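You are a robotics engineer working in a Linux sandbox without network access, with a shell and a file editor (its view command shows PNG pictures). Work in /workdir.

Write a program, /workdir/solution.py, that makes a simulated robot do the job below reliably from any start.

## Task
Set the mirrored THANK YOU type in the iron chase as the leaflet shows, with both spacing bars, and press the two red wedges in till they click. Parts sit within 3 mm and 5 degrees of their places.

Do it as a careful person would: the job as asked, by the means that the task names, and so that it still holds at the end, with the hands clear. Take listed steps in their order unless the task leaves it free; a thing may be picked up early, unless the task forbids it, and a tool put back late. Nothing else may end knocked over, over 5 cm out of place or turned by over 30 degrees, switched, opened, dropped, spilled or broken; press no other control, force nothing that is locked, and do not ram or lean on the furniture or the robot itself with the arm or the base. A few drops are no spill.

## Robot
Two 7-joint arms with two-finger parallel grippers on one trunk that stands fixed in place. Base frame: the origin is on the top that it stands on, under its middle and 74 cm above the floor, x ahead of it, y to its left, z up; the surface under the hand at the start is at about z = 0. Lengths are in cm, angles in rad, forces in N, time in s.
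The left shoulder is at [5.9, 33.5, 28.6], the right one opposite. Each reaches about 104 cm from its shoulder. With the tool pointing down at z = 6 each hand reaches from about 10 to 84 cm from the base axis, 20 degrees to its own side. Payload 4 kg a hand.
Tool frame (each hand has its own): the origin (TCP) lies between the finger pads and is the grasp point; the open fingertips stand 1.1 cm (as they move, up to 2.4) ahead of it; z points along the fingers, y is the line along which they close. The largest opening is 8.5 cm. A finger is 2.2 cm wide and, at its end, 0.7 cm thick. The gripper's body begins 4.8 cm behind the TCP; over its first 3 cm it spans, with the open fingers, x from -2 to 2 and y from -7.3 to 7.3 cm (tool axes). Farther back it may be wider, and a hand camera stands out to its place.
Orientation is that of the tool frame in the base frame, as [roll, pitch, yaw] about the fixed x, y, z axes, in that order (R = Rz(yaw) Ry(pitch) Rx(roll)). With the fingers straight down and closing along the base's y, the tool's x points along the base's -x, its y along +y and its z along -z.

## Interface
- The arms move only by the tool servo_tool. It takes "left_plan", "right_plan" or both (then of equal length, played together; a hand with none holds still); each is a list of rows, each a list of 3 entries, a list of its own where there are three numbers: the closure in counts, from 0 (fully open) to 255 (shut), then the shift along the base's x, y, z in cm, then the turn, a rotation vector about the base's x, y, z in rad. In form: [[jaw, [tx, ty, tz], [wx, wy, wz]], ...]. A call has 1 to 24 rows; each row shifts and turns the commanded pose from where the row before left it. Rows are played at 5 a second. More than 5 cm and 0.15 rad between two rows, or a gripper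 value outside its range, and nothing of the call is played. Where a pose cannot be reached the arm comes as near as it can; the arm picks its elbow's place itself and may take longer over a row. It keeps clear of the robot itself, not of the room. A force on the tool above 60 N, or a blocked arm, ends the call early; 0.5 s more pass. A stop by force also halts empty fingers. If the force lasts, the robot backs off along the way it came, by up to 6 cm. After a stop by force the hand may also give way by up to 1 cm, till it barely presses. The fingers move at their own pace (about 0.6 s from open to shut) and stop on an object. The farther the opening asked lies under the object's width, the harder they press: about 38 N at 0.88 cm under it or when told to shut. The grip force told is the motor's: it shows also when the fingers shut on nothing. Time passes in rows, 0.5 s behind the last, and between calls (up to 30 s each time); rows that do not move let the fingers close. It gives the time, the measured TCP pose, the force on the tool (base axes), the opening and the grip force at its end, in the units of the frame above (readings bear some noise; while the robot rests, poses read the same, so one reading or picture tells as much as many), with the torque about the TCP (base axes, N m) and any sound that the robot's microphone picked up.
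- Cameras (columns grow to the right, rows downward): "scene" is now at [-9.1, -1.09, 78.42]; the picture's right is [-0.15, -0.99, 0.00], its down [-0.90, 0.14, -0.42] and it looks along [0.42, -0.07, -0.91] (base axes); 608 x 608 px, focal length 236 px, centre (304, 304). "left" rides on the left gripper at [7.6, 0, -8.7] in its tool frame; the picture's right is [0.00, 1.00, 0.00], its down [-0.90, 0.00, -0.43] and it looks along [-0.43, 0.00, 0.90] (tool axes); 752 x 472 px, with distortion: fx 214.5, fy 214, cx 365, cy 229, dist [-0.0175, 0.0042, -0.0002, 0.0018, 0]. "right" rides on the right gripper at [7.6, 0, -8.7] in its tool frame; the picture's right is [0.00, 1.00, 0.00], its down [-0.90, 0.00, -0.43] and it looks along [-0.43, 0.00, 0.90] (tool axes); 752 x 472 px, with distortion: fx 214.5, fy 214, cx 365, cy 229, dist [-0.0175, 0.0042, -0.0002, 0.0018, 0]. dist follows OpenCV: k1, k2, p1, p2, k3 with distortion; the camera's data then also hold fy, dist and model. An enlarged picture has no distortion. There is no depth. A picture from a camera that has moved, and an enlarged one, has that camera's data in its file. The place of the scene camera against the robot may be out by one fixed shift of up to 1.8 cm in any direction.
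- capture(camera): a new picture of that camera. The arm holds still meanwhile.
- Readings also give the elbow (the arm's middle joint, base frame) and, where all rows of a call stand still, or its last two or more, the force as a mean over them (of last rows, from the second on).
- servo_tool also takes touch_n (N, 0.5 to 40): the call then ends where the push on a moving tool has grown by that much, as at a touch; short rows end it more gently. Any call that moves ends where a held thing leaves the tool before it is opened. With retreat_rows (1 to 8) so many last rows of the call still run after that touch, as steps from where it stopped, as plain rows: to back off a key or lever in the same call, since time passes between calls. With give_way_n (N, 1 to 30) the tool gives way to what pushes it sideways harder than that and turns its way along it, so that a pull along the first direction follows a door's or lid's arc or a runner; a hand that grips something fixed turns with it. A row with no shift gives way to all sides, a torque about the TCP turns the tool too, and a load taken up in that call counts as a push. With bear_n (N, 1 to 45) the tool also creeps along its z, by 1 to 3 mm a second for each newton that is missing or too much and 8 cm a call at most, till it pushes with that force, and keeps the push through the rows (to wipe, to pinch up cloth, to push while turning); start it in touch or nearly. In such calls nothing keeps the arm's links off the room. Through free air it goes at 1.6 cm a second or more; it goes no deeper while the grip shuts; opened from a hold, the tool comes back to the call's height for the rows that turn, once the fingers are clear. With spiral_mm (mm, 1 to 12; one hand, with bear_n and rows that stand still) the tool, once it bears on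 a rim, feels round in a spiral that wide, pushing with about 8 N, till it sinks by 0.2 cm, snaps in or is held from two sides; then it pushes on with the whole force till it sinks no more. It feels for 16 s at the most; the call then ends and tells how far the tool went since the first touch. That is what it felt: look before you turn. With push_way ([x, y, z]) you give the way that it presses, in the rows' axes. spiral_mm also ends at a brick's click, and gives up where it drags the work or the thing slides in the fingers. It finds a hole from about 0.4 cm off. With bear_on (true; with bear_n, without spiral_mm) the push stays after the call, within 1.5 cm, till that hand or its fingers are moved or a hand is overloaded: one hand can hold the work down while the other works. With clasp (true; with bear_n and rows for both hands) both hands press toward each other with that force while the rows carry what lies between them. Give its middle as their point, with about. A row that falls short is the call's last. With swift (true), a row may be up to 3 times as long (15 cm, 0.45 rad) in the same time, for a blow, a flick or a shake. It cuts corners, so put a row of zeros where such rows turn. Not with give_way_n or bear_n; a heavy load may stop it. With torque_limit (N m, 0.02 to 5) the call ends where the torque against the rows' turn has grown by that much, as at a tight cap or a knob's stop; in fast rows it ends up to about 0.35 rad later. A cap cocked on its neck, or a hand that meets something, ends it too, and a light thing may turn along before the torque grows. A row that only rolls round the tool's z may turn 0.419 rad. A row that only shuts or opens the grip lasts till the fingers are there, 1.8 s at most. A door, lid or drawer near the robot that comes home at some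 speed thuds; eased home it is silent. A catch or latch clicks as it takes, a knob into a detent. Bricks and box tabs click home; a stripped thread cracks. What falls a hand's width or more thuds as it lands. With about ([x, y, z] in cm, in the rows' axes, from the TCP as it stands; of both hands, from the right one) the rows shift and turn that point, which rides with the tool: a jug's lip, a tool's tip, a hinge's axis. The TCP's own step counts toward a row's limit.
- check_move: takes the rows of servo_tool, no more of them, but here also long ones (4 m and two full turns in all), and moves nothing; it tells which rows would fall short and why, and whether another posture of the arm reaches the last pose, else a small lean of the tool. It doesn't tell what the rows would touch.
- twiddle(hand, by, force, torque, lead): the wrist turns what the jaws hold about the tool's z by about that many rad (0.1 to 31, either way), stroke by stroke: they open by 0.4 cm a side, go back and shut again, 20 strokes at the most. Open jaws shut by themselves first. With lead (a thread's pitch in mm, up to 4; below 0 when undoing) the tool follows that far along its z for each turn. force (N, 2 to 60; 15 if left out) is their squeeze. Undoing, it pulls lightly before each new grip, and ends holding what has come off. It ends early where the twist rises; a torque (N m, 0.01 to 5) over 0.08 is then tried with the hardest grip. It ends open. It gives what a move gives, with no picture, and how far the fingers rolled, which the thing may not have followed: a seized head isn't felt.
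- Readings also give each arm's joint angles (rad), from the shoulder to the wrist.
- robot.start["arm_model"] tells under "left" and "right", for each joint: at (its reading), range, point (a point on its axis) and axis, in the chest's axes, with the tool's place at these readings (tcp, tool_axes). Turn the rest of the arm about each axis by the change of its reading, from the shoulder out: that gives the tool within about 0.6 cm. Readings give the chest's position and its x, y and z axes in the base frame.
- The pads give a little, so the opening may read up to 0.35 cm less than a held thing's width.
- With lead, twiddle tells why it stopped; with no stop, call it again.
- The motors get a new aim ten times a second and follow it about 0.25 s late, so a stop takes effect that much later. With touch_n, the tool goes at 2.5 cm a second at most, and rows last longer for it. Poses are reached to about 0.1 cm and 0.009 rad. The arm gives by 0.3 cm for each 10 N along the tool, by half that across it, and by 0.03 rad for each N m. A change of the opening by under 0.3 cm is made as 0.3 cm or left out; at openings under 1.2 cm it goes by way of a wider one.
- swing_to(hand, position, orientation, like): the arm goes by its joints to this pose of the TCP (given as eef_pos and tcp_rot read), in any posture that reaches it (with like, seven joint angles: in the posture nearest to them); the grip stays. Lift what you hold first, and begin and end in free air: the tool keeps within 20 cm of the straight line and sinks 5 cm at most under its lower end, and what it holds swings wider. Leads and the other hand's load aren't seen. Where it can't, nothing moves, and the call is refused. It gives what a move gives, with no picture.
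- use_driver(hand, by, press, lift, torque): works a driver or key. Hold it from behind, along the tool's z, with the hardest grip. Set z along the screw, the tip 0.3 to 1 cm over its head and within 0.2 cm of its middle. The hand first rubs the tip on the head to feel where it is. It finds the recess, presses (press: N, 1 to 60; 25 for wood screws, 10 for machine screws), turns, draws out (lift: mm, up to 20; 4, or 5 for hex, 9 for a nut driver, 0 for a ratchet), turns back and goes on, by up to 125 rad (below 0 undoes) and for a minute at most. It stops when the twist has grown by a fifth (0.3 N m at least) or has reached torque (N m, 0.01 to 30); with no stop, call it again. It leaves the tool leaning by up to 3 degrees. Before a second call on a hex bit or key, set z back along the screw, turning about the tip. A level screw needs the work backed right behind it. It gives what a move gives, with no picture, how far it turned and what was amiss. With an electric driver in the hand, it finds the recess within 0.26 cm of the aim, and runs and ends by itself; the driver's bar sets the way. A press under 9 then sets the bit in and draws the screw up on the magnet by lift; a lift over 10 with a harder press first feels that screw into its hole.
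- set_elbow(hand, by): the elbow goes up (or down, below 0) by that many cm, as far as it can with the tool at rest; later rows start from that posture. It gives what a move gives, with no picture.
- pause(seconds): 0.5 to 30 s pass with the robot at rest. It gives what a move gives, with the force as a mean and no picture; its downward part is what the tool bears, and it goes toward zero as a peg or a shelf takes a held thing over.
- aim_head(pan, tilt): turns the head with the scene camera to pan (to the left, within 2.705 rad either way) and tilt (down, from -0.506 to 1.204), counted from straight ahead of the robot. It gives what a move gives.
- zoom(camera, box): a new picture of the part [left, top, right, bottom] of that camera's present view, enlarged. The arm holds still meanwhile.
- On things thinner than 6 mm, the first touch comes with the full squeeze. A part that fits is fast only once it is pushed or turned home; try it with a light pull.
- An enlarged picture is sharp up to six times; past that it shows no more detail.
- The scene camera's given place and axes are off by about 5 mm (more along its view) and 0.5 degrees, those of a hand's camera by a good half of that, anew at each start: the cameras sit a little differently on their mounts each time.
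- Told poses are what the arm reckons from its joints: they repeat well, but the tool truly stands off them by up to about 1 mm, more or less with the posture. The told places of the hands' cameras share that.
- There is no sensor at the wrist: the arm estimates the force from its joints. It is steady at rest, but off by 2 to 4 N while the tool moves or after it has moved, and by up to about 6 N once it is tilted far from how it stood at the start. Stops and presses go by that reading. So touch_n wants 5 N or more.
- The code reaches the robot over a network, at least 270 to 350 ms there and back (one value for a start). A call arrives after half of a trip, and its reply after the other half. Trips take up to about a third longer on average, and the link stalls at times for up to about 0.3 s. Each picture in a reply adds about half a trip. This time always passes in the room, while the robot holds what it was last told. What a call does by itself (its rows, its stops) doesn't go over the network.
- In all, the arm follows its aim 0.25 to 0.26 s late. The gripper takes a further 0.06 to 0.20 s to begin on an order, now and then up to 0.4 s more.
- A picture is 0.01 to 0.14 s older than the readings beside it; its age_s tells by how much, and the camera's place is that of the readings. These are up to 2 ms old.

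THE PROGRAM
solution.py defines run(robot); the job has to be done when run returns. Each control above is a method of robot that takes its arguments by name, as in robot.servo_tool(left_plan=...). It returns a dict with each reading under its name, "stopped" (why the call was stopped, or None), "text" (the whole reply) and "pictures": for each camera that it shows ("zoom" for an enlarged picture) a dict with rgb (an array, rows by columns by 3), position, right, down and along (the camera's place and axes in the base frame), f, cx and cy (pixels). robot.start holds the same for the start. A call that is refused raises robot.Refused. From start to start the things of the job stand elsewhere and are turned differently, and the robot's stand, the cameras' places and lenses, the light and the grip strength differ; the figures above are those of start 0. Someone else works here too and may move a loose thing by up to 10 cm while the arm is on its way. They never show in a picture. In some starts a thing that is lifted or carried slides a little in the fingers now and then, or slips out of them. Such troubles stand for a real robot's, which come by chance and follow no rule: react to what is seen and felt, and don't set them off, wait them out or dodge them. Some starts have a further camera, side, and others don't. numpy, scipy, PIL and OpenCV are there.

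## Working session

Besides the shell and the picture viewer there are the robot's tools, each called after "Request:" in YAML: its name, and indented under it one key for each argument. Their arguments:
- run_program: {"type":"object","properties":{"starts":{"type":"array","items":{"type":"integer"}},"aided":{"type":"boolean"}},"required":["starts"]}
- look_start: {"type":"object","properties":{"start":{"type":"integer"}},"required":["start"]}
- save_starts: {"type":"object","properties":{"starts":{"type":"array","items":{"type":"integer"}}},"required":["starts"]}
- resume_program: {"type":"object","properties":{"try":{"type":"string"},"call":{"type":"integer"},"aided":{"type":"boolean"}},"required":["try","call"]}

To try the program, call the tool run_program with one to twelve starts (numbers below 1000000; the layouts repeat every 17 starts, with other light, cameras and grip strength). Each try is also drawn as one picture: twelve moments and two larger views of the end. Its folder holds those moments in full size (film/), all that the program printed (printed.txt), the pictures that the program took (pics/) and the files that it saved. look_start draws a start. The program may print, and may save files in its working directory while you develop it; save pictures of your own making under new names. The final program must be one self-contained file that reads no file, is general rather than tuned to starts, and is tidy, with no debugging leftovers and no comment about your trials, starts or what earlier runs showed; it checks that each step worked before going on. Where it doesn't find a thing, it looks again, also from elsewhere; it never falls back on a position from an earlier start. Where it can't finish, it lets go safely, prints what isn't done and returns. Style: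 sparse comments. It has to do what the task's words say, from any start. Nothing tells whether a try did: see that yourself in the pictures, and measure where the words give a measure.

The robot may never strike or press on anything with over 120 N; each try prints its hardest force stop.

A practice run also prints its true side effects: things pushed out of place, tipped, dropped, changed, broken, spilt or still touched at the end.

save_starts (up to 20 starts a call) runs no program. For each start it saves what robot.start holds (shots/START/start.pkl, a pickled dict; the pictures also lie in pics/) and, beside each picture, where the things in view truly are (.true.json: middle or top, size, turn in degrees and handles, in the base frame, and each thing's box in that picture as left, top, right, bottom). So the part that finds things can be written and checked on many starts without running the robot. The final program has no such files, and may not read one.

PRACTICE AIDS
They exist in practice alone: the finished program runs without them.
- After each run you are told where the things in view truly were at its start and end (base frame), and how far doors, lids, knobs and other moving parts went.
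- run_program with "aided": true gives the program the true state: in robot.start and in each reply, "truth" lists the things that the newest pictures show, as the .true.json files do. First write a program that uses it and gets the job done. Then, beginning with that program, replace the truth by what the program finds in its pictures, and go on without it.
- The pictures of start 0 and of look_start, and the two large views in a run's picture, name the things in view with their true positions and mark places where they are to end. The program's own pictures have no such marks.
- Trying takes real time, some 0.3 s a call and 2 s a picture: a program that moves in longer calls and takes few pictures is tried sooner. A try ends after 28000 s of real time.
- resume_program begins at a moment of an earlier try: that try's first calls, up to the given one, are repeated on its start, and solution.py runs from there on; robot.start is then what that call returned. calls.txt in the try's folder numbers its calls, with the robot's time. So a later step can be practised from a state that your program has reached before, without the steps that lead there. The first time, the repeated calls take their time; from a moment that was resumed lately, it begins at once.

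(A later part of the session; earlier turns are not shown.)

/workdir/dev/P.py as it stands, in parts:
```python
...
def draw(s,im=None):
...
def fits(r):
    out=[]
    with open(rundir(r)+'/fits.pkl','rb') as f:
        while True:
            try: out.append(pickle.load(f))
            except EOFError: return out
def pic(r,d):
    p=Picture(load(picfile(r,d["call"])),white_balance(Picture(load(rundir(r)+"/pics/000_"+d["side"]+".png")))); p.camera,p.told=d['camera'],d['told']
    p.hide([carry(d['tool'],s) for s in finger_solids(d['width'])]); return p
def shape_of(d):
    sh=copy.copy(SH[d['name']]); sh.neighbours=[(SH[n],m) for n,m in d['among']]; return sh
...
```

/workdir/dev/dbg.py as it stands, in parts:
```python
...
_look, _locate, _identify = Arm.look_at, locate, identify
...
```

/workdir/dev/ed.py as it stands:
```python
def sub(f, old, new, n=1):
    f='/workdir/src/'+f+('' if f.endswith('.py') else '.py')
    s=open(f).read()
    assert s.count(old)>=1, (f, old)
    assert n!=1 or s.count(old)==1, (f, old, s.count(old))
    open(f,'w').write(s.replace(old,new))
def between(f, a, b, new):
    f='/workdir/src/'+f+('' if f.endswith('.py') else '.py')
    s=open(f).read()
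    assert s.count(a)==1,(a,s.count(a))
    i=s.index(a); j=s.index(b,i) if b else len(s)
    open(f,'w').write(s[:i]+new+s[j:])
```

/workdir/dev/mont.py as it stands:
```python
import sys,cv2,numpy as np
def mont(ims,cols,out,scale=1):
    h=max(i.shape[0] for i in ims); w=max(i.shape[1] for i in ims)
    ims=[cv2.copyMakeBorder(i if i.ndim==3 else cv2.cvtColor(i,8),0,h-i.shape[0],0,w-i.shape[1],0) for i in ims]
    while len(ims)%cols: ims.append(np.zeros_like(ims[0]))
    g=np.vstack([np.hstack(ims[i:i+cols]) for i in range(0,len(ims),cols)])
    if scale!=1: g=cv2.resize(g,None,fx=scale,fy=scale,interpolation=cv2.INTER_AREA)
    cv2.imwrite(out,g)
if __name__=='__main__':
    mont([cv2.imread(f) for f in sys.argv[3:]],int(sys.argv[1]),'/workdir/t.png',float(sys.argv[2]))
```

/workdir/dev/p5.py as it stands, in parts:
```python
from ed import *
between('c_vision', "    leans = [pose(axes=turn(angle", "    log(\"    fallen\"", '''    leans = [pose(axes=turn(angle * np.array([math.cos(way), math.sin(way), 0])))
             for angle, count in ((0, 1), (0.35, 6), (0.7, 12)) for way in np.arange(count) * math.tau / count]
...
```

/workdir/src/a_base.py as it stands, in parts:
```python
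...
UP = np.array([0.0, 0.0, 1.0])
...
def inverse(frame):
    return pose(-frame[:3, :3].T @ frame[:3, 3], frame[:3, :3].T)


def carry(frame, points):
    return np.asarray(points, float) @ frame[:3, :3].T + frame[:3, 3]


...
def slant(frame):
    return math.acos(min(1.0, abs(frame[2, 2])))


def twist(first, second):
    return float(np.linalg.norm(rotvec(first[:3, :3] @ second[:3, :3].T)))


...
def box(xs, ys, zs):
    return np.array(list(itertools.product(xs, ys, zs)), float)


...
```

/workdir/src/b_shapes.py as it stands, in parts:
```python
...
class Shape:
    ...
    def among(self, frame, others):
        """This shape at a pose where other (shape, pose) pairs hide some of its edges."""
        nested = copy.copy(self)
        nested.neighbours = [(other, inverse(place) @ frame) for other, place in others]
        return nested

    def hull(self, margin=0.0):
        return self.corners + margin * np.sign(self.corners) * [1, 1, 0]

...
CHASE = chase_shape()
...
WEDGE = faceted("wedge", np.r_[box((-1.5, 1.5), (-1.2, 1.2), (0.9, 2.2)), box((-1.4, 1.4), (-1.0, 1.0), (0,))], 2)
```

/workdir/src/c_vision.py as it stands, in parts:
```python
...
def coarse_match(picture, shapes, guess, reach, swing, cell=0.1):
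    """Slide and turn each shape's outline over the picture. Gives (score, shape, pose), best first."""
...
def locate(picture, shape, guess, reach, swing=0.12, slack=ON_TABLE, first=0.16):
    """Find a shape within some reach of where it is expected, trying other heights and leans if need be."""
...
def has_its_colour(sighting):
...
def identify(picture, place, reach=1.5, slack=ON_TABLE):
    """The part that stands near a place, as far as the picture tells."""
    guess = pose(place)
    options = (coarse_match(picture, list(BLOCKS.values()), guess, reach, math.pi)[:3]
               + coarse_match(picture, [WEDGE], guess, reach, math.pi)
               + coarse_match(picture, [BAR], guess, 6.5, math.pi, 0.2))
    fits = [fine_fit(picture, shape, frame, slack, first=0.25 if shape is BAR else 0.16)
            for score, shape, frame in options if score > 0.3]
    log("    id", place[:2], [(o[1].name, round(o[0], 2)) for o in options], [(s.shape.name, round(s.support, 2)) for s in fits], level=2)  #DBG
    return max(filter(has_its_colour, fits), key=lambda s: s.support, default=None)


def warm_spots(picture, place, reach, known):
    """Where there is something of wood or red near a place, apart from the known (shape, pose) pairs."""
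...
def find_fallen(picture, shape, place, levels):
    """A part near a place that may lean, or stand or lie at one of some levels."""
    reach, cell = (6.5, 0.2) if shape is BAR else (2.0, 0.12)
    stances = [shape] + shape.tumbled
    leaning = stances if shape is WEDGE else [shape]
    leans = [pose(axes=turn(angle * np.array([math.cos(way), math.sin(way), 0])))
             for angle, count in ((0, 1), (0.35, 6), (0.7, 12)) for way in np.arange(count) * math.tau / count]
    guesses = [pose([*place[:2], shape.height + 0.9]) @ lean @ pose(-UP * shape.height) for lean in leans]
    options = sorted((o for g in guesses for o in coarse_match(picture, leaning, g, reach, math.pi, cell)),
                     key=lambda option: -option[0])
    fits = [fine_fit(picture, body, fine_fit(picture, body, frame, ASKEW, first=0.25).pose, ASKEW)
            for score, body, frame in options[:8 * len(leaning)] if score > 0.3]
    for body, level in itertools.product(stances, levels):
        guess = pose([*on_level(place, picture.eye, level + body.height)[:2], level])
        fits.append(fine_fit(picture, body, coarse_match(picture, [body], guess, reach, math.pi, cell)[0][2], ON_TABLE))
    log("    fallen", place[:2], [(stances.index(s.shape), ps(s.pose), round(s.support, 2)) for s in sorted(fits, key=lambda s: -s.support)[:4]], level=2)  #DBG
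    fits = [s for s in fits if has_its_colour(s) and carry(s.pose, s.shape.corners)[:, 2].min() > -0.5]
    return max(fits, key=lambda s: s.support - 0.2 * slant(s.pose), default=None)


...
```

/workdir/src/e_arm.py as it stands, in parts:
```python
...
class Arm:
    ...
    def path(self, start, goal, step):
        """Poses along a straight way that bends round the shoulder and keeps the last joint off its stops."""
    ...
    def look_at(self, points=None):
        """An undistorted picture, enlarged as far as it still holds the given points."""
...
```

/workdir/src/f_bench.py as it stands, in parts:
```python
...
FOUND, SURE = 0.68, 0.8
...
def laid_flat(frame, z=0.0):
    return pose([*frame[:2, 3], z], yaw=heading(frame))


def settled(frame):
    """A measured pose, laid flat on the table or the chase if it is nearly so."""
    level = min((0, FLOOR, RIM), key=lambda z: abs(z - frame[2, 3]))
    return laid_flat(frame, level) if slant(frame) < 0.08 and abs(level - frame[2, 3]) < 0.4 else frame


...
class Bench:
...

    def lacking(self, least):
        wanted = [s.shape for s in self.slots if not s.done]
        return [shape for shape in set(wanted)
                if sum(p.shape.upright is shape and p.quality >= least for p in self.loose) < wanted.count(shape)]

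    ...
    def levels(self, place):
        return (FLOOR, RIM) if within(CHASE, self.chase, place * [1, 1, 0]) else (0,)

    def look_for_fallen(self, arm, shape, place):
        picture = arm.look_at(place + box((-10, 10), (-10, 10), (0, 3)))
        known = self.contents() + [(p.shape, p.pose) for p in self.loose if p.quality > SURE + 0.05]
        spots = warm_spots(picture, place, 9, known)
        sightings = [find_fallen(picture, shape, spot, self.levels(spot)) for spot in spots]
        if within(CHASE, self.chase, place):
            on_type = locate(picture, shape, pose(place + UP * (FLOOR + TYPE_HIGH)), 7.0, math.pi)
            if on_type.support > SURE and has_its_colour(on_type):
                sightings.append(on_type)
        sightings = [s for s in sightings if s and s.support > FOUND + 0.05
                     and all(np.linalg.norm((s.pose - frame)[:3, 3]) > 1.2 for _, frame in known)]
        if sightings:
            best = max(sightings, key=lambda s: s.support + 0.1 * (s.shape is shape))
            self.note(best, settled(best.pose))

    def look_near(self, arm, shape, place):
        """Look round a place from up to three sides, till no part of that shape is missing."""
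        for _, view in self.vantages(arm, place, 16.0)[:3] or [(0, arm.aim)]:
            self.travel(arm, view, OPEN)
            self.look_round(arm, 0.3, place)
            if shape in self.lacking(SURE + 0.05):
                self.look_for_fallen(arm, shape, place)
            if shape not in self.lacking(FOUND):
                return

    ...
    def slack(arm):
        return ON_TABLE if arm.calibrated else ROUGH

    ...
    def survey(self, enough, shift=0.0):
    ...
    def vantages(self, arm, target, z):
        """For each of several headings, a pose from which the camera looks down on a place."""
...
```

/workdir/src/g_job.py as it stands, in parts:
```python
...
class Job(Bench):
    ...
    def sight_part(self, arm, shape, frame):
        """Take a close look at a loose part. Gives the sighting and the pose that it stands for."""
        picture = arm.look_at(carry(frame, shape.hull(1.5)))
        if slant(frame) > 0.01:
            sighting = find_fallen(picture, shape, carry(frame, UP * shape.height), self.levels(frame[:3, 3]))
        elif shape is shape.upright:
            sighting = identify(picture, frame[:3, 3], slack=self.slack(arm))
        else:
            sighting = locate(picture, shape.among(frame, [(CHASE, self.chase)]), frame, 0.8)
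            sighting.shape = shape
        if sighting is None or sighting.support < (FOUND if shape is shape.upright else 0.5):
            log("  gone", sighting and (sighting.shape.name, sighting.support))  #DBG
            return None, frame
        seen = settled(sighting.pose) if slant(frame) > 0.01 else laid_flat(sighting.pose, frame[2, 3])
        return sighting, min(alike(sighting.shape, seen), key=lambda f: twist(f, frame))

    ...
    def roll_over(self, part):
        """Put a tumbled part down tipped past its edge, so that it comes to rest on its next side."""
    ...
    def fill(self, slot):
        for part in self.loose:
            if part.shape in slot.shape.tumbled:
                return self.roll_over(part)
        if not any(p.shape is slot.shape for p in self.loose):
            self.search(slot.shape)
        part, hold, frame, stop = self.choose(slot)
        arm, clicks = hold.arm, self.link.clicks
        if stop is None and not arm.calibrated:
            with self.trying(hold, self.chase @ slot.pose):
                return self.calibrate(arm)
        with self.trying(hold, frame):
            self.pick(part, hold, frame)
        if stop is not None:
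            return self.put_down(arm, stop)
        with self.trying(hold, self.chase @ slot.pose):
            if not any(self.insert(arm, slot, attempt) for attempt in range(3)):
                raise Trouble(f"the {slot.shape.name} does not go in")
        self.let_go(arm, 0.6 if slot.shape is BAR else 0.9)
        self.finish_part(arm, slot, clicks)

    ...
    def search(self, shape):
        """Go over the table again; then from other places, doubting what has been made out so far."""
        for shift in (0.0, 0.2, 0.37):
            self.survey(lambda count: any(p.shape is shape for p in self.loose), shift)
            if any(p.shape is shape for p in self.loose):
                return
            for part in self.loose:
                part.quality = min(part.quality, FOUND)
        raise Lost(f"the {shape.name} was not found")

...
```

```bash
cd /workdir/dev; cat > w4.py <<'E'
exec(open('/workdir/dev/P.py').read())
LEVEL=0
import multiprocessing as mp
cv2.setNumThreads(1)
def decide(guess,firm,slid,others):
    lead=inverse(guess)@slid[0]
    moved=abs(lead[2,3])>0.3 or twist(guess,slid[0])*WEDGE.radius>0.12
    s=slid if slid[1]>firm[1]+(-0.05 if moved else 0.15) else firm
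    p=guess if others and s[1]<FOUND else s[0]
    l=inverse(guess)@p
    return round(float(carry(p,WEDGE.corners[::2])[:,2].max()),2),round(s[1],2),s is slid,np.round(l[:3,3],2).tolist(),round(twist(guess,p),2)
def one(r):
    out=[]
    F=[d for d in fits(r) if d['name']=='wedge' and d['kind']=='locate' and d['args'][0]==0.8]
    for a,b in zip(F[::2],F[1::2]):
        p=pic(r,a); N=[_locate(p,shape_of(d),d['guess'],*d['args']) for d in(a,b)]
        out.append((r[-12:],a['call'],len(a['among']),decide(a['guess'],(a['pose'],a['support']),(b['pose'],b['support']),a['among']),decide(a['guess'],*[(s.pose,s.support) for s in N],a['among']),draw(N[0]) if a['among'] else None))
    return out
rs=sorted(os.path.dirname(f) for f in glob.glob('/workdir/runs/*/fits.pkl') if any(k in f for k in('/020','/025','/039')))
with mp.Pool(2) as pool: res=sum(pool.map(one,rs,1),[])
for am in (0,1):
    S=[x for x in res if bool(x[2])==am]
    print('seat' if am else 'hand',len(S),'slid old/new',sum(x[3][2] for x in S),sum(x[4][2] for x in S),'not in old/new',sum(x[3][0]>1.65 for x in S),sum(x[4][0]>1.65 for x in S))
    for x in S:
        if x[3][2] or x[4][2]: print('  ',x[:2],x[3],x[4])
ims=[cv2.resize(x[5],(470,295),interpolation=cv2.INTER_AREA) for x in res if x[2]][::6][:12]
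cv2.imwrite('/workdir/t.png',np.vstack([np.hstack(ims[k:k+4]) for k in range(0,12,4)]))
E
time OMP_NUM_THREADS=1 python3 w4.py | cut -c1-150 | head -40
```

```text
hand 91 slid old/new 12 12 not in old/new 91 91
   ('/020_start42', 452) (4.01, 0.93, True, [-0.0, 0.06, 0.01], 0.01) (3.96, 0.95, True, [0.0, 0.07, -0.06], 0.02)
   ('/020_start42', 466) (3.78, 0.9, True, [0.08, -0.0, -0.23], 0.01) (3.78, 1.0, True, [0.08, 0.0, -0.23], 0.01)
   ('/020_start42', 475) (4.19, 0.9, True, [0.13, 0.0, 0.1], 0.06) (4.19, 1.0, True, [0.13, 0.0, 0.09], 0.06)
   ('/020_start42', 484) (4.18, 0.9, True, [0.16, 0.0, 0.08], 0.08) (4.18, 1.0, True, [0.16, 0.0, 0.09], 0.08)
   ('/025_start42', 460) (3.94, 1.0, True, [-0.0, -0.04, -0.11], 0.02) (3.93, 1.0, True, [-0.03, -0.05, -0.12], 0.02)
   ('/025_start59', 525) (3.38, 0.89, True, [0.09, 0.0, -0.69], 0.06) (3.38, 0.99, True, [0.09, 0.06, -0.7], 0.06)
   ('/025_start59', 534) (3.38, 0.89, True, [0.08, 0.0, -0.69], 0.05) (3.37, 0.99, True, [0.08, 0.06, -0.69], 0.05)
   ('/025_start59', 543) (3.37, 0.89, True, [0.11, 0.0, -0.73], 0.06) (3.37, 0.99, True, [0.11, 0.06, -0.73], 0.05)
   ('/025_start62', 426) (3.85, 0.87, True, [-0.02, 0.0, -0.25], 0.04) (4.01, 0.91, True, [-0.14, 0.0, -0.16], 0.08)
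   ('/025_start63', 483) (4.01, 0.74, False, [-0.09, -0.0, 0.0], 0.0) (4.11, 1.0, True, [-0.05, -0.03, 0.08], 0.01)
   ('s/039_start4', 463) (3.74, 0.87, True, [-0.04, -0.0, -0.26], 0.01) (3.74, 1.0, True, [-0.03, 0.01, -0.26], 0.01)
   ('s/039_start4', 490) (4.69, 0.74, True, [0.33, -0.0, 0.64], 0.03) (4.0, 0.8, False, [-0.07, -0.0, 0.0], 0.0)
   ('s/039_start4', 494) (3.46, 0.87, True, [-0.36, 0.0, -0.63], 0.04) (3.45, 1.0, True, [-0.36, -0.0, -0.63], 0.04)
seat 76 slid old/new 30 15 not in old/new 0 0
   ('/020_start39', 490) (0.96, 0.78, True, [0.75, 0.0, -0.39], 0.29) (0.93, 0.75, False, [0.0, -0.01, 0.0], 0.0)
   ('/020_start39', 516) (1.17, 0.8, True, [-0.17, -0.0, 0.19], 0.02) (0.97, 0.73, False, [0.0, -0.01, 0.0], 0.0)
   ('/020_start41', 464) (1.21, 0.85, True, [1.14, -0.0, -0.13], 0.26) (0.95, 0.69, False, [-0.01, -0.01, 0.0], 0.0)
   ('/020_start42', 490) (1.27, 0.81, True, [-0.13, -0.0, 0.27], 0.03) (0.96, 0.68, True, [0.0, 0.0, 0.0], 0.0)
   ('/020_start44', 479) (1.19, 0.73, True, [0.21, 0.0, 0.22], 0.03) (0.93, 0.7, False, [-0.0, 0.02, 0.0], 0.0)
   ('/020_start44', 504) (0.33, 0.84, True, [-0.75, 0.0, -0.75], 0.11) (0.94, 0.72, False, [0.0, 0.02, 0.0], 0.0)
   ('/020_start49', 467) (0.92, 0.69, False, [0.01, 0.0, 0.0], 0.0) (0.99, 0.85, True, [0.07, 0.0, 0.05], 0.02)
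   ('/020_start53', 662) (1.29, 0.71, True, [-0.38, 0.0, 0.36], 0.01) (0.92, 0.71, False, [0.0, 0.01, 0.0], 0.0)
   ('/020_start54', 370) (-0.06, 0.8, True, [0.94, 0.02, -1.03], 0.02) (0.96, 0.69, False, [-0.01, 0.05, -0.0], 0.0)
   ('/020_start54', 398) (0.75, 0.7, True, [0.71, 0.06, -0.41], 0.16) (0.92, 0.66, False, [0.0, 0.0, 0.0], 0.0)
   ('/025_start42', 513) (0.63, 0.85, True, [0.41, -0.01, -0.43], 0.09) (0.63, 0.74, True, [0.4, 0.04, -0.43], 0.09)
   ('/025_start53', 476) (1.39, 0.72, True, [-0.44, -0.0, 0.39], 0.04) (0.93, 0.65, False, [0.0, 0.0, 0.0], 0.0)
   ('/025_start56', 453) (0.83, 0.84, True, [0.75, -0.0, -0.47], 0.25) (0.94, 0.66, False, [0.0, 0.0, 0.0], 0.0)
   ('/025_start56', 478) (1.17, 0.79, True, [-0.21, 0.0, 0.22], 0.03) (0.93, 0.67, False, [0.0, 0.0, 0.0], 0.0)
   ('/025_start57', 481) (0.98, 0.89, False, [-0.0, 0.0, -0.0], 0.0) (1.12, 0.82, True, [0.01, -0.17, -0.01], 0.12)
   ('/025_start57', 510) (0.92, 0.64, True, [0.0, 0.0, 0.0], 0.0) (0.92, 0.68, False, [0.0, 0.0, 0.0], 0.0)
   ('/025_start58', 458) (0.94, 0.68, True, [0.0, 0.0, 0.0], 0.0) (0.94, 0.78, False, [0.0, 0.0, 0.0], 0.0)
   ('/025_start59', 522) (0.9, 0.62, True, [0.0, 0.0, 0.0], 0.0) (0.9, 0.66, True, [0.0, 0.0, 0.0], 0.0)
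   ('/025_start59', 531) (0.97, 0.61, True, [0.0, 0.0, 0.0], 0.0) (1.31, 0.73, True, [0.3, 0.05, 0.03], 0.21)
   ('/025_start59', 540) (0.94, 0.62, True, [0.0, 0.0, 0.0], 0.0) (1.28, 0.72, True, [0.31, 0.06, 0.02], 0.21)
   ('/025_start60', 433) (0.92, 0.89, False, [-0.0, -0.01, 0.0], 0.0) (1.13, 0.93, True, [0.03, -0.27, -0.02], 0.2)
   ('/025_start61', 430) (0.91, 0.68, True, [0.0, 0.0, 0.0], 0.0) (1.6, 0.69, True, [-0.35, 0.02, 0.3], 0.26)
   ('/025_start61', 456) (0.03, 0.82, True, [-0.93, 0.01, -0.98], 0.05) (0.95, 0.69, False, [-0.01, 0.02, 0.0], 0.0)
   ('/025_start63', 489) (1.18, 0.79, True, [0.15, -0.0, 0.18], 0.0) (1.14, 0.81, True, [0.11, -0.02, 0.14], 0.0)
   ('039_start105', 385) (-0.05, 0.77, True, [0.93, -0.01, -1.03], 0.02) (1.48, 0.87, True, [0.55, 0.02, -0.01], 0.37)
real	0m13.192s
user	0m23.905s
sys	0m1.056s
```

View /workdir/t.png

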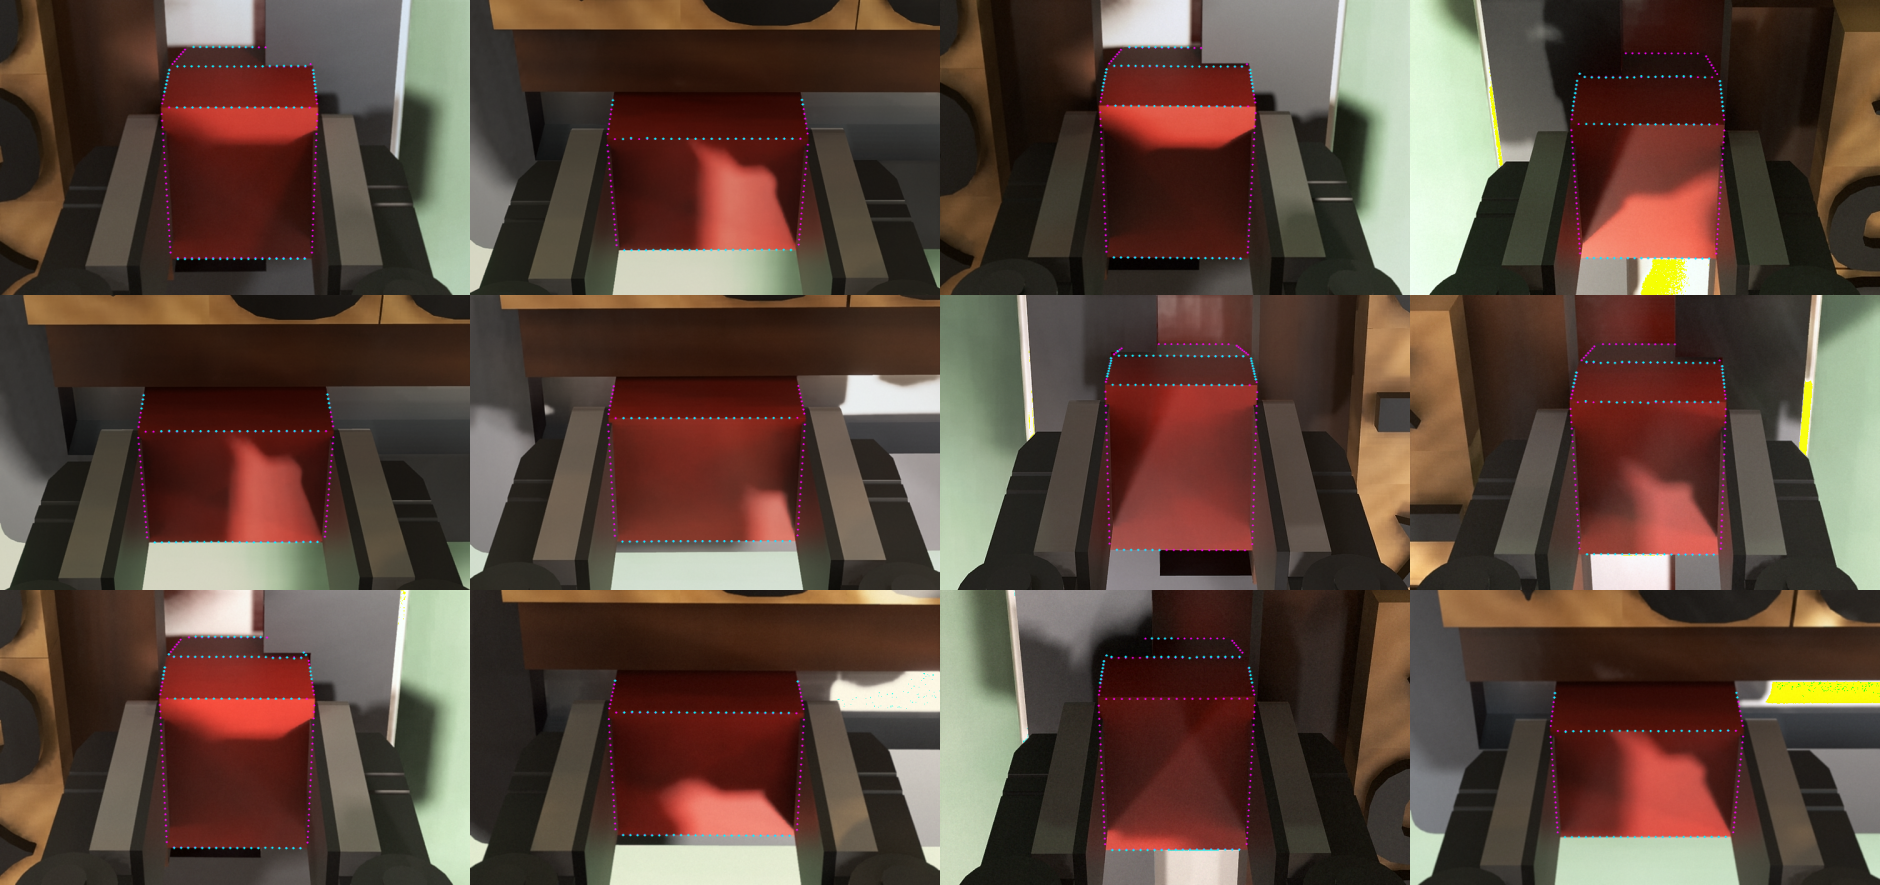

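```bash
cd /workdir/dev; python3 - <<'E'
from ed import *
sub('c_vision','''               + coarse_match(picture, [WEDGE], guess, reach, math.pi)
''','''               + coarse_match(picture, [WEDGE] + WEDGE.tumbled, guess, reach, math.pi)
''')
sub('c_vision','''    fits = [s for s in fits if has_its_colour(s) and carry(s.pose, s.shape.corners)[:, 2].min() > -0.5]
''','''    highest = 1.7 * max(levels) + 0.7
    fits = [s for s in fits if has_its_colour(s) and -0.5 < carry(s.pose, s.shape.corners)[:, 2].min() < highest]
''')
between('g_job','''        picture = arm.look_at(carry(frame, shape.hull(1.5)))
        if slant(frame) > 0.01:''','''        return sighting, min(alike''','''        picture, sighting = arm.look_at(carry(frame, shape.hull(1.5))), None
        if slant(frame) < 0.01 and (shape is shape.upright or shape.upright is WEDGE):
            sighting = identify(picture, frame[:3, 3], slack=self.slack(arm))
        elif slant(frame) < 0.01:
            sighting = locate(picture, shape.among(frame, [(CHASE, self.chase)]), frame, 0.8)
            sighting.shape = shape
        seen = sighting and laid_flat(sighting.pose, frame[2, 3])
        if sighting is None or (shape.upright is WEDGE and sighting.support < SURE):
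            sighting = find_fallen(picture, shape.upright, carry(frame, UP * shape.height), self.levels(frame[:3, 3]))
            seen = sighting and settled(sighting.pose)
        if sighting is None or sighting.support < (0.5 if sighting.shape is shape is not shape.upright else FOUND):
            log("  gone", sighting and (sighting.shape.name, sighting.support))  #DBG
            return None, frame
''')
sub('g_job','''        for part in self.loose:
            if part.shape in slot.shape.tumbled:
                return self.roll_over(part)
        if not any(p.shape is slot.shape for p in self.loose):
            self.search(slot.shape)
''','''        if not self.knows_of(slot.shape):
            self.search(slot.shape)
        for part in self.loose:
            if part.shape in slot.shape.tumbled:
                return self.roll_over(part)
''')
sub('g_job','''            self.survey(lambda count: any(p.shape is shape for p in self.loose), shift)
            if any(p.shape is shape for p in self.loose):
''','''            self.survey(lambda count: self.knows_of(shape), shift)
            if self.knows_of(shape):
''')
sub('f_bench','''    def lacking(self, least):
''','''    def knows_of(self, shape):
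        return any(p.shape.upright is shape for p in self.loose)

    def lacking(self, least):
''')
sub('f_bench','''    def look_for_fallen(self, arm, shape, place):
        picture = arm.look_at(place + box((-10, 10), (-10, 10), (0, 3)))
''','''    def look_for_fallen(self, arm, shape, place, reach):
        picture = arm.look_at(place + box((-1, 1), (-1, 1), (0, 0.3)) * (reach + 1))
''')
sub('f_bench','spots = warm_spots(picture, place, 9, known)','spots = warm_spots(picture, place, reach, known)')
sub('f_bench','''        for _, view in self.vantages(arm, place, 16.0)[:3] or [(0, arm.aim)]:
''','''        for reach, (_, view) in zip((9, 12, 15), self.vantages(arm, place, 16.0) or [(0, arm.aim)]):
''')
sub('f_bench','self.look_for_fallen(arm, shape, place)','self.look_for_fallen(arm, shape, place, reach)')
E
ls /workdir/dev; ls -d /workdir/runs/03* | head -20
```

```text
P.py
b.sh
blocks.pkl
c1.py
c2.py
c263.py
c3.py
c4.py
c5.py
c6.py
c7.py
c8.py
cal.py
d1.py
dbg.py
drop.py
drop2.py
e1.py
e10.py
e11.py
e12.py
e13.py
e2.py
e3.py
e4.py
e5.py
e6.py
e7.py
e8.py
e9.py
ed.py
f1.py
f2.py
f3.py
f4.py
f5.py
final.sh
g1.py
g10.py
g11.py
g12.py
g13.py
g14.py
g15.py
g16.py
g2.py
g3.py
g4.py
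g5.py
g6.py
g7.py
g8.py
g9.py
iron.py
iron2.py
lg.sh
m300.py
mont.py
mounts.pkl
p1.py
p2.py
p3.py
p4.py
p5.py
probe.py
s2.py
show.py
tr.sh
u71.py
u71b.py
w1.py
w2.py
w3.py
w300.py
w4.py
wfit.py
xlib.py
/workdir/runs/039_start105
/workdir/runs/039_start130
/workdir/runs/039_start148
/workdir/runs/039_start156
/workdir/runs/039_start159
/workdir/runs/039_start249
/workdir/runs/039_start263
/workdir/runs/039_start264
/workdir/runs/039_start276
/workdir/runs/039_start277
/workdir/runs/039_start4
/workdir/runs/039_start71
```

```bash
cd /workdir/dev; cat drop2.py; ls -d /workdir/runs/02[1-9]* | tr '\n' ' '
```

```text
_insert = Job.insert
_rng = [None]
def insert(self, arm, slot, attempt):
    if _rng[0] is None:
        _rng[0] = np.random.default_rng(int(abs(self.link.robot.start["left_eef_pos"][0]) * 100) + SEED)
    rng = _rng[0]
    if getattr(slot, "hit", False) or rng.uniform() > SHARE:
        slot.hit = True
        return _insert(self, arm, slot, attempt)
    slot.hit = True
    load, mode = arm.load, rng.choice(MODES)
    here, heights = arm.pose @ inverse(load.grip), self.heights()
    frames = []
    for _ in range(60):
        yaw = heading(here) + rng.uniform(-1.2, 1.2)
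        if mode == "rim":
            side, along = rng.integers(4), rng.uniform(-7, 7)
            p = carry(self.chase @ pose(yaw=side * math.pi / 2), (along, 8.2 + rng.uniform(0.1, 1.0), 0))
            f = pose(p + UP * 3.3, yaw=yaw)
        elif mode == "in":
            f = pose(carry(self.chase, (rng.uniform(-6, 6), rng.uniform(-6, 6), 3.4)), yaw=yaw)
        elif mode == "by":
            side, along = rng.integers(4), rng.uniform(-6, 6)
            edge = self.chase @ pose(yaw=side * math.pi / 2)
            f = pose(carry(edge, (along, 12, 0)), yaw=yaw)
            f = shifted(f, edge[:3, 1] * ((8.1, 8.4)[side % 2] + 0.1 - carry(inverse(edge) @ f, load.shape.corners)[:, 1].min()) + UP * 2.2)
        else:
            spots = self.free_spots(load.part, here[:3, 3])
            axis = load.grip[:3, 1] if load.shape is not BAR else np.array([1.0, 0, 0])
            f = pose(spots[rng.integers(min(5, len(spots)))], yaw=yaw) @ pose(axes=turn(axis * rng.choice([-1, 1]) * (1.0 if load.shape is not BAR else 0.9)))
            f = raised(f, 0.6 - carry(f, load.shape.corners)[:, 2].min())
        near = min([gap(p.pose, f) - p.shape.radius for p in self.loose] + [99])
        if self.hindrance(load, f, self.table.heights([]) if mode != "side" else heights) < 1.5 and (near > load.shape.radius + 0.5):
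            frames.append(f)
    if not frames:
        return _insert(self, arm, slot, attempt)
    f = frames[0]
    log("TROUBLE forced", mode, slot.shape.name, ps(f))
    self.travel(arm, raised(f, 3.0) @ load.grip)
    arm.feel(f @ load.grip)
    arm.grip(load.width + 2.0)
    arm.load = None
    raise Trouble("let fall")
Job.insert = insert
def do(self):
    self.first_look()
    for slot in self.slots[FIRST:LAST]:
        try:
            self.work_on(slot)
        except Trouble as t:
            log("TROUBLE GAVE UP", slot.shape.name, t)
            self.loose = [p for p in self.loose if p.shape is p.shape.upright]
Job.do = do
Job.search = lambda self, shape: (_ for _ in ()).throw(Lost(shape.name))
class Lost(Exception): pass
_work = Job.work_on
def work_on(self, slot):
    try: _work(self, slot)
    except Lost as l: raise Trouble("lost " + str(l))
Job.work_on = work_on
/workdir/runs/021_start38 /workdir/runs/021_start52 /workdir/runs/022_start52 /workdir/runs/023_start51 /workdir/runs/023_start52 /workdir/runs/023_start54 /workdir/runs/024_start44 /workdir/runs/024_start45 /workdir/runs/024_start52 /workdir/runs/024_start54 /workdir/runs/025_start42 /workdir/runs/025_start53 /workdir/runs/025_start56 /workdir/runs/025_start57 /workdir/runs/025_start58 /workdir/runs/025_start59 /workdir/runs/025_start60 /workdir/runs/025_start61 /workdir/runs/025_start62 /workdir/runs/025_start63 /workdir/runs/025_start64 /workdir/runs/025_start65 /workdir/runs/026_start0 /workdir/runs/026_start1 /workdir/runs/026_start2 /workdir/runs/026_start3 /workdir/runs/026_start4 /workdir/runs/026_start5 /workdir/runs/026_start7 /workdir/runs/026_start8 /workdir/runs/026_start9 /workdir/runs/027_start10 /workdir/runs/027_start11 /workdir/runs/027_start12 /workdir/runs/027_start13 /workdir/runs/027_start15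 /workdir/runs/027_start40 /workdir/runs/027_start48 /workdir/runs/027_start50 /workdir/runs/028_start66 /workdir/runs/028_start67 /workdir/runs/028_start68 /workdir/runs/028_start69 /workdir/runs/028_start70 /workdir/runs/028_start71 /workdir/runs/028_start72 /workdir/runs/028_start73 /workdir/runs/028_start74 /workdir/runs/028_start75 /workdir/runs/028_start76 /workdir/runs/028_start77 
```

```bash
cd /workdir; ls; ls dev src runs | head -120; cat dev/b.sh dev/final.sh; wc -l src/*
```

```text
dev
final_v1.py
final_v2.py
ov.py
ov0.png
ov1.png
pics
runs
shots
solution.py
src
src_bak1
src_bak2
src_bak3
src_bak4
src_bak5
src_bak6
start0
t.png
t2.png
dev:
P.py
b.sh
blocks.pkl
c1.py
c2.py
c263.py
c3.py
c4.py
c5.py
c6.py
c7.py
c8.py
cal.py
d1.py
dbg.py
drop.py
drop2.py
e1.py
e10.py
e11.py
e12.py
e13.py
e2.py
e3.py
e4.py
e5.py
e6.py
e7.py
e8.py
e9.py
ed.py
f1.py
f2.py
f3.py
f4.py
f5.py
final.sh
g1.py
g10.py
g11.py
g12.py
g13.py
g14.py
g15.py
g16.py
g2.py
g3.py
g4.py
g5.py
g6.py
g7.py
g8.py
g9.py
iron.py
iron2.py
lg.sh
m300.py
mont.py
mounts.pkl
p1.py
p2.py
p3.py
p4.py
p5.py
probe.py
s2.py
show.py
tr.sh
u71.py
u71b.py
w1.py
w2.py
w3.py
w300.py
w4.py
wfit.py
xlib.py

runs:
002_start4
003_start4
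004_start13
006_start5
007_start4
008_start4
009_start0
009_start9
010_start0
011_start0
012_start1
012_start2
012_start3
012_start4
013_start2
014_start27
014_start5
015_start5
015_start8
016_start1
017_start10
017_start11
017_start5
017_start7
018_start34
018_start35
018_start36
018_start37
018_start38
018_start40
018_start43
018_start46
018_start47
018_start48
018_start49
018_start50
019_start1
019_start12
019_start13
019_start15
#!/bin/bash
cd /workdir; cat src/*.py dev/dbg.py > solution.py; python3 -c "
import ast;ast.parse(open('/workdir/solution.py').read())"
#!/bin/bash
cd /workdir; cat src/*.py | grep -v '#DBG' > solution.py
python3 - <<'P'
import ast,re,collections,builtins
s=open('/workdir/solution.py').read()
t=ast.parse(s)
for i,l in enumerate(s.splitlines(),1):
    if len(l)>120: print('long',i,len(l))
    if l!=l.rstrip(): print('trail',i)
for m in re.finditer(r'\n\n\n\n',s): print('blank',s[:m.start()].count('\n'))
loads=collections.Counter(); defs=set()
for n in ast.walk(t):
    if isinstance(n,ast.Name):
        if isinstance(n.ctx,ast.Load): loads[n.id]+=1
        else: defs.add(n.id)
    elif isinstance(n,ast.Attribute):
        if isinstance(n.ctx,ast.Load): loads[n.attr]+=1
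        else: defs.add(n.attr)
    elif isinstance(n,(ast.FunctionDef,ast.ClassDef)): defs.add(n.name)
    elif isinstance(n,ast.alias): defs.add(n.asname or n.name)
    elif isinstance(n,ast.arg): defs.add(n.arg)
    elif isinstance(n,ast.ExceptHandler) and n.name: defs.add(n.name)
print('unused',sorted(d for d in defs if not loads[d]))
print('undefined',sorted({n.id for n in ast.walk(t) if isinstance(n,ast.Name)}-defs-set(dir(builtins))))
for f in ast.walk(t):
    if isinstance(f,ast.FunctionDef):
        st={n.id for n in ast.walk(f) if isinstance(n,ast.Name) and not isinstance(n.ctx,ast.Load)}|{a.arg for a in f.args.args}
        ld={n.id for n in ast.walk(f) if isinstance(n,ast.Name) and isinstance(n.ctx,ast.Load)}
        if st-ld-{'_','self'}: print(f.name,st-ld-{'_','self'})
print(len(s.splitlines()),'lines')
P
   92 src/a_base.py
  190 src/b_shapes.py
  266 src/c_vision.py
  158 src/d_table.py
  323 src/e_arm.py
  311 src/f_bench.py
  504 src/g_job.py
 1844 total
```

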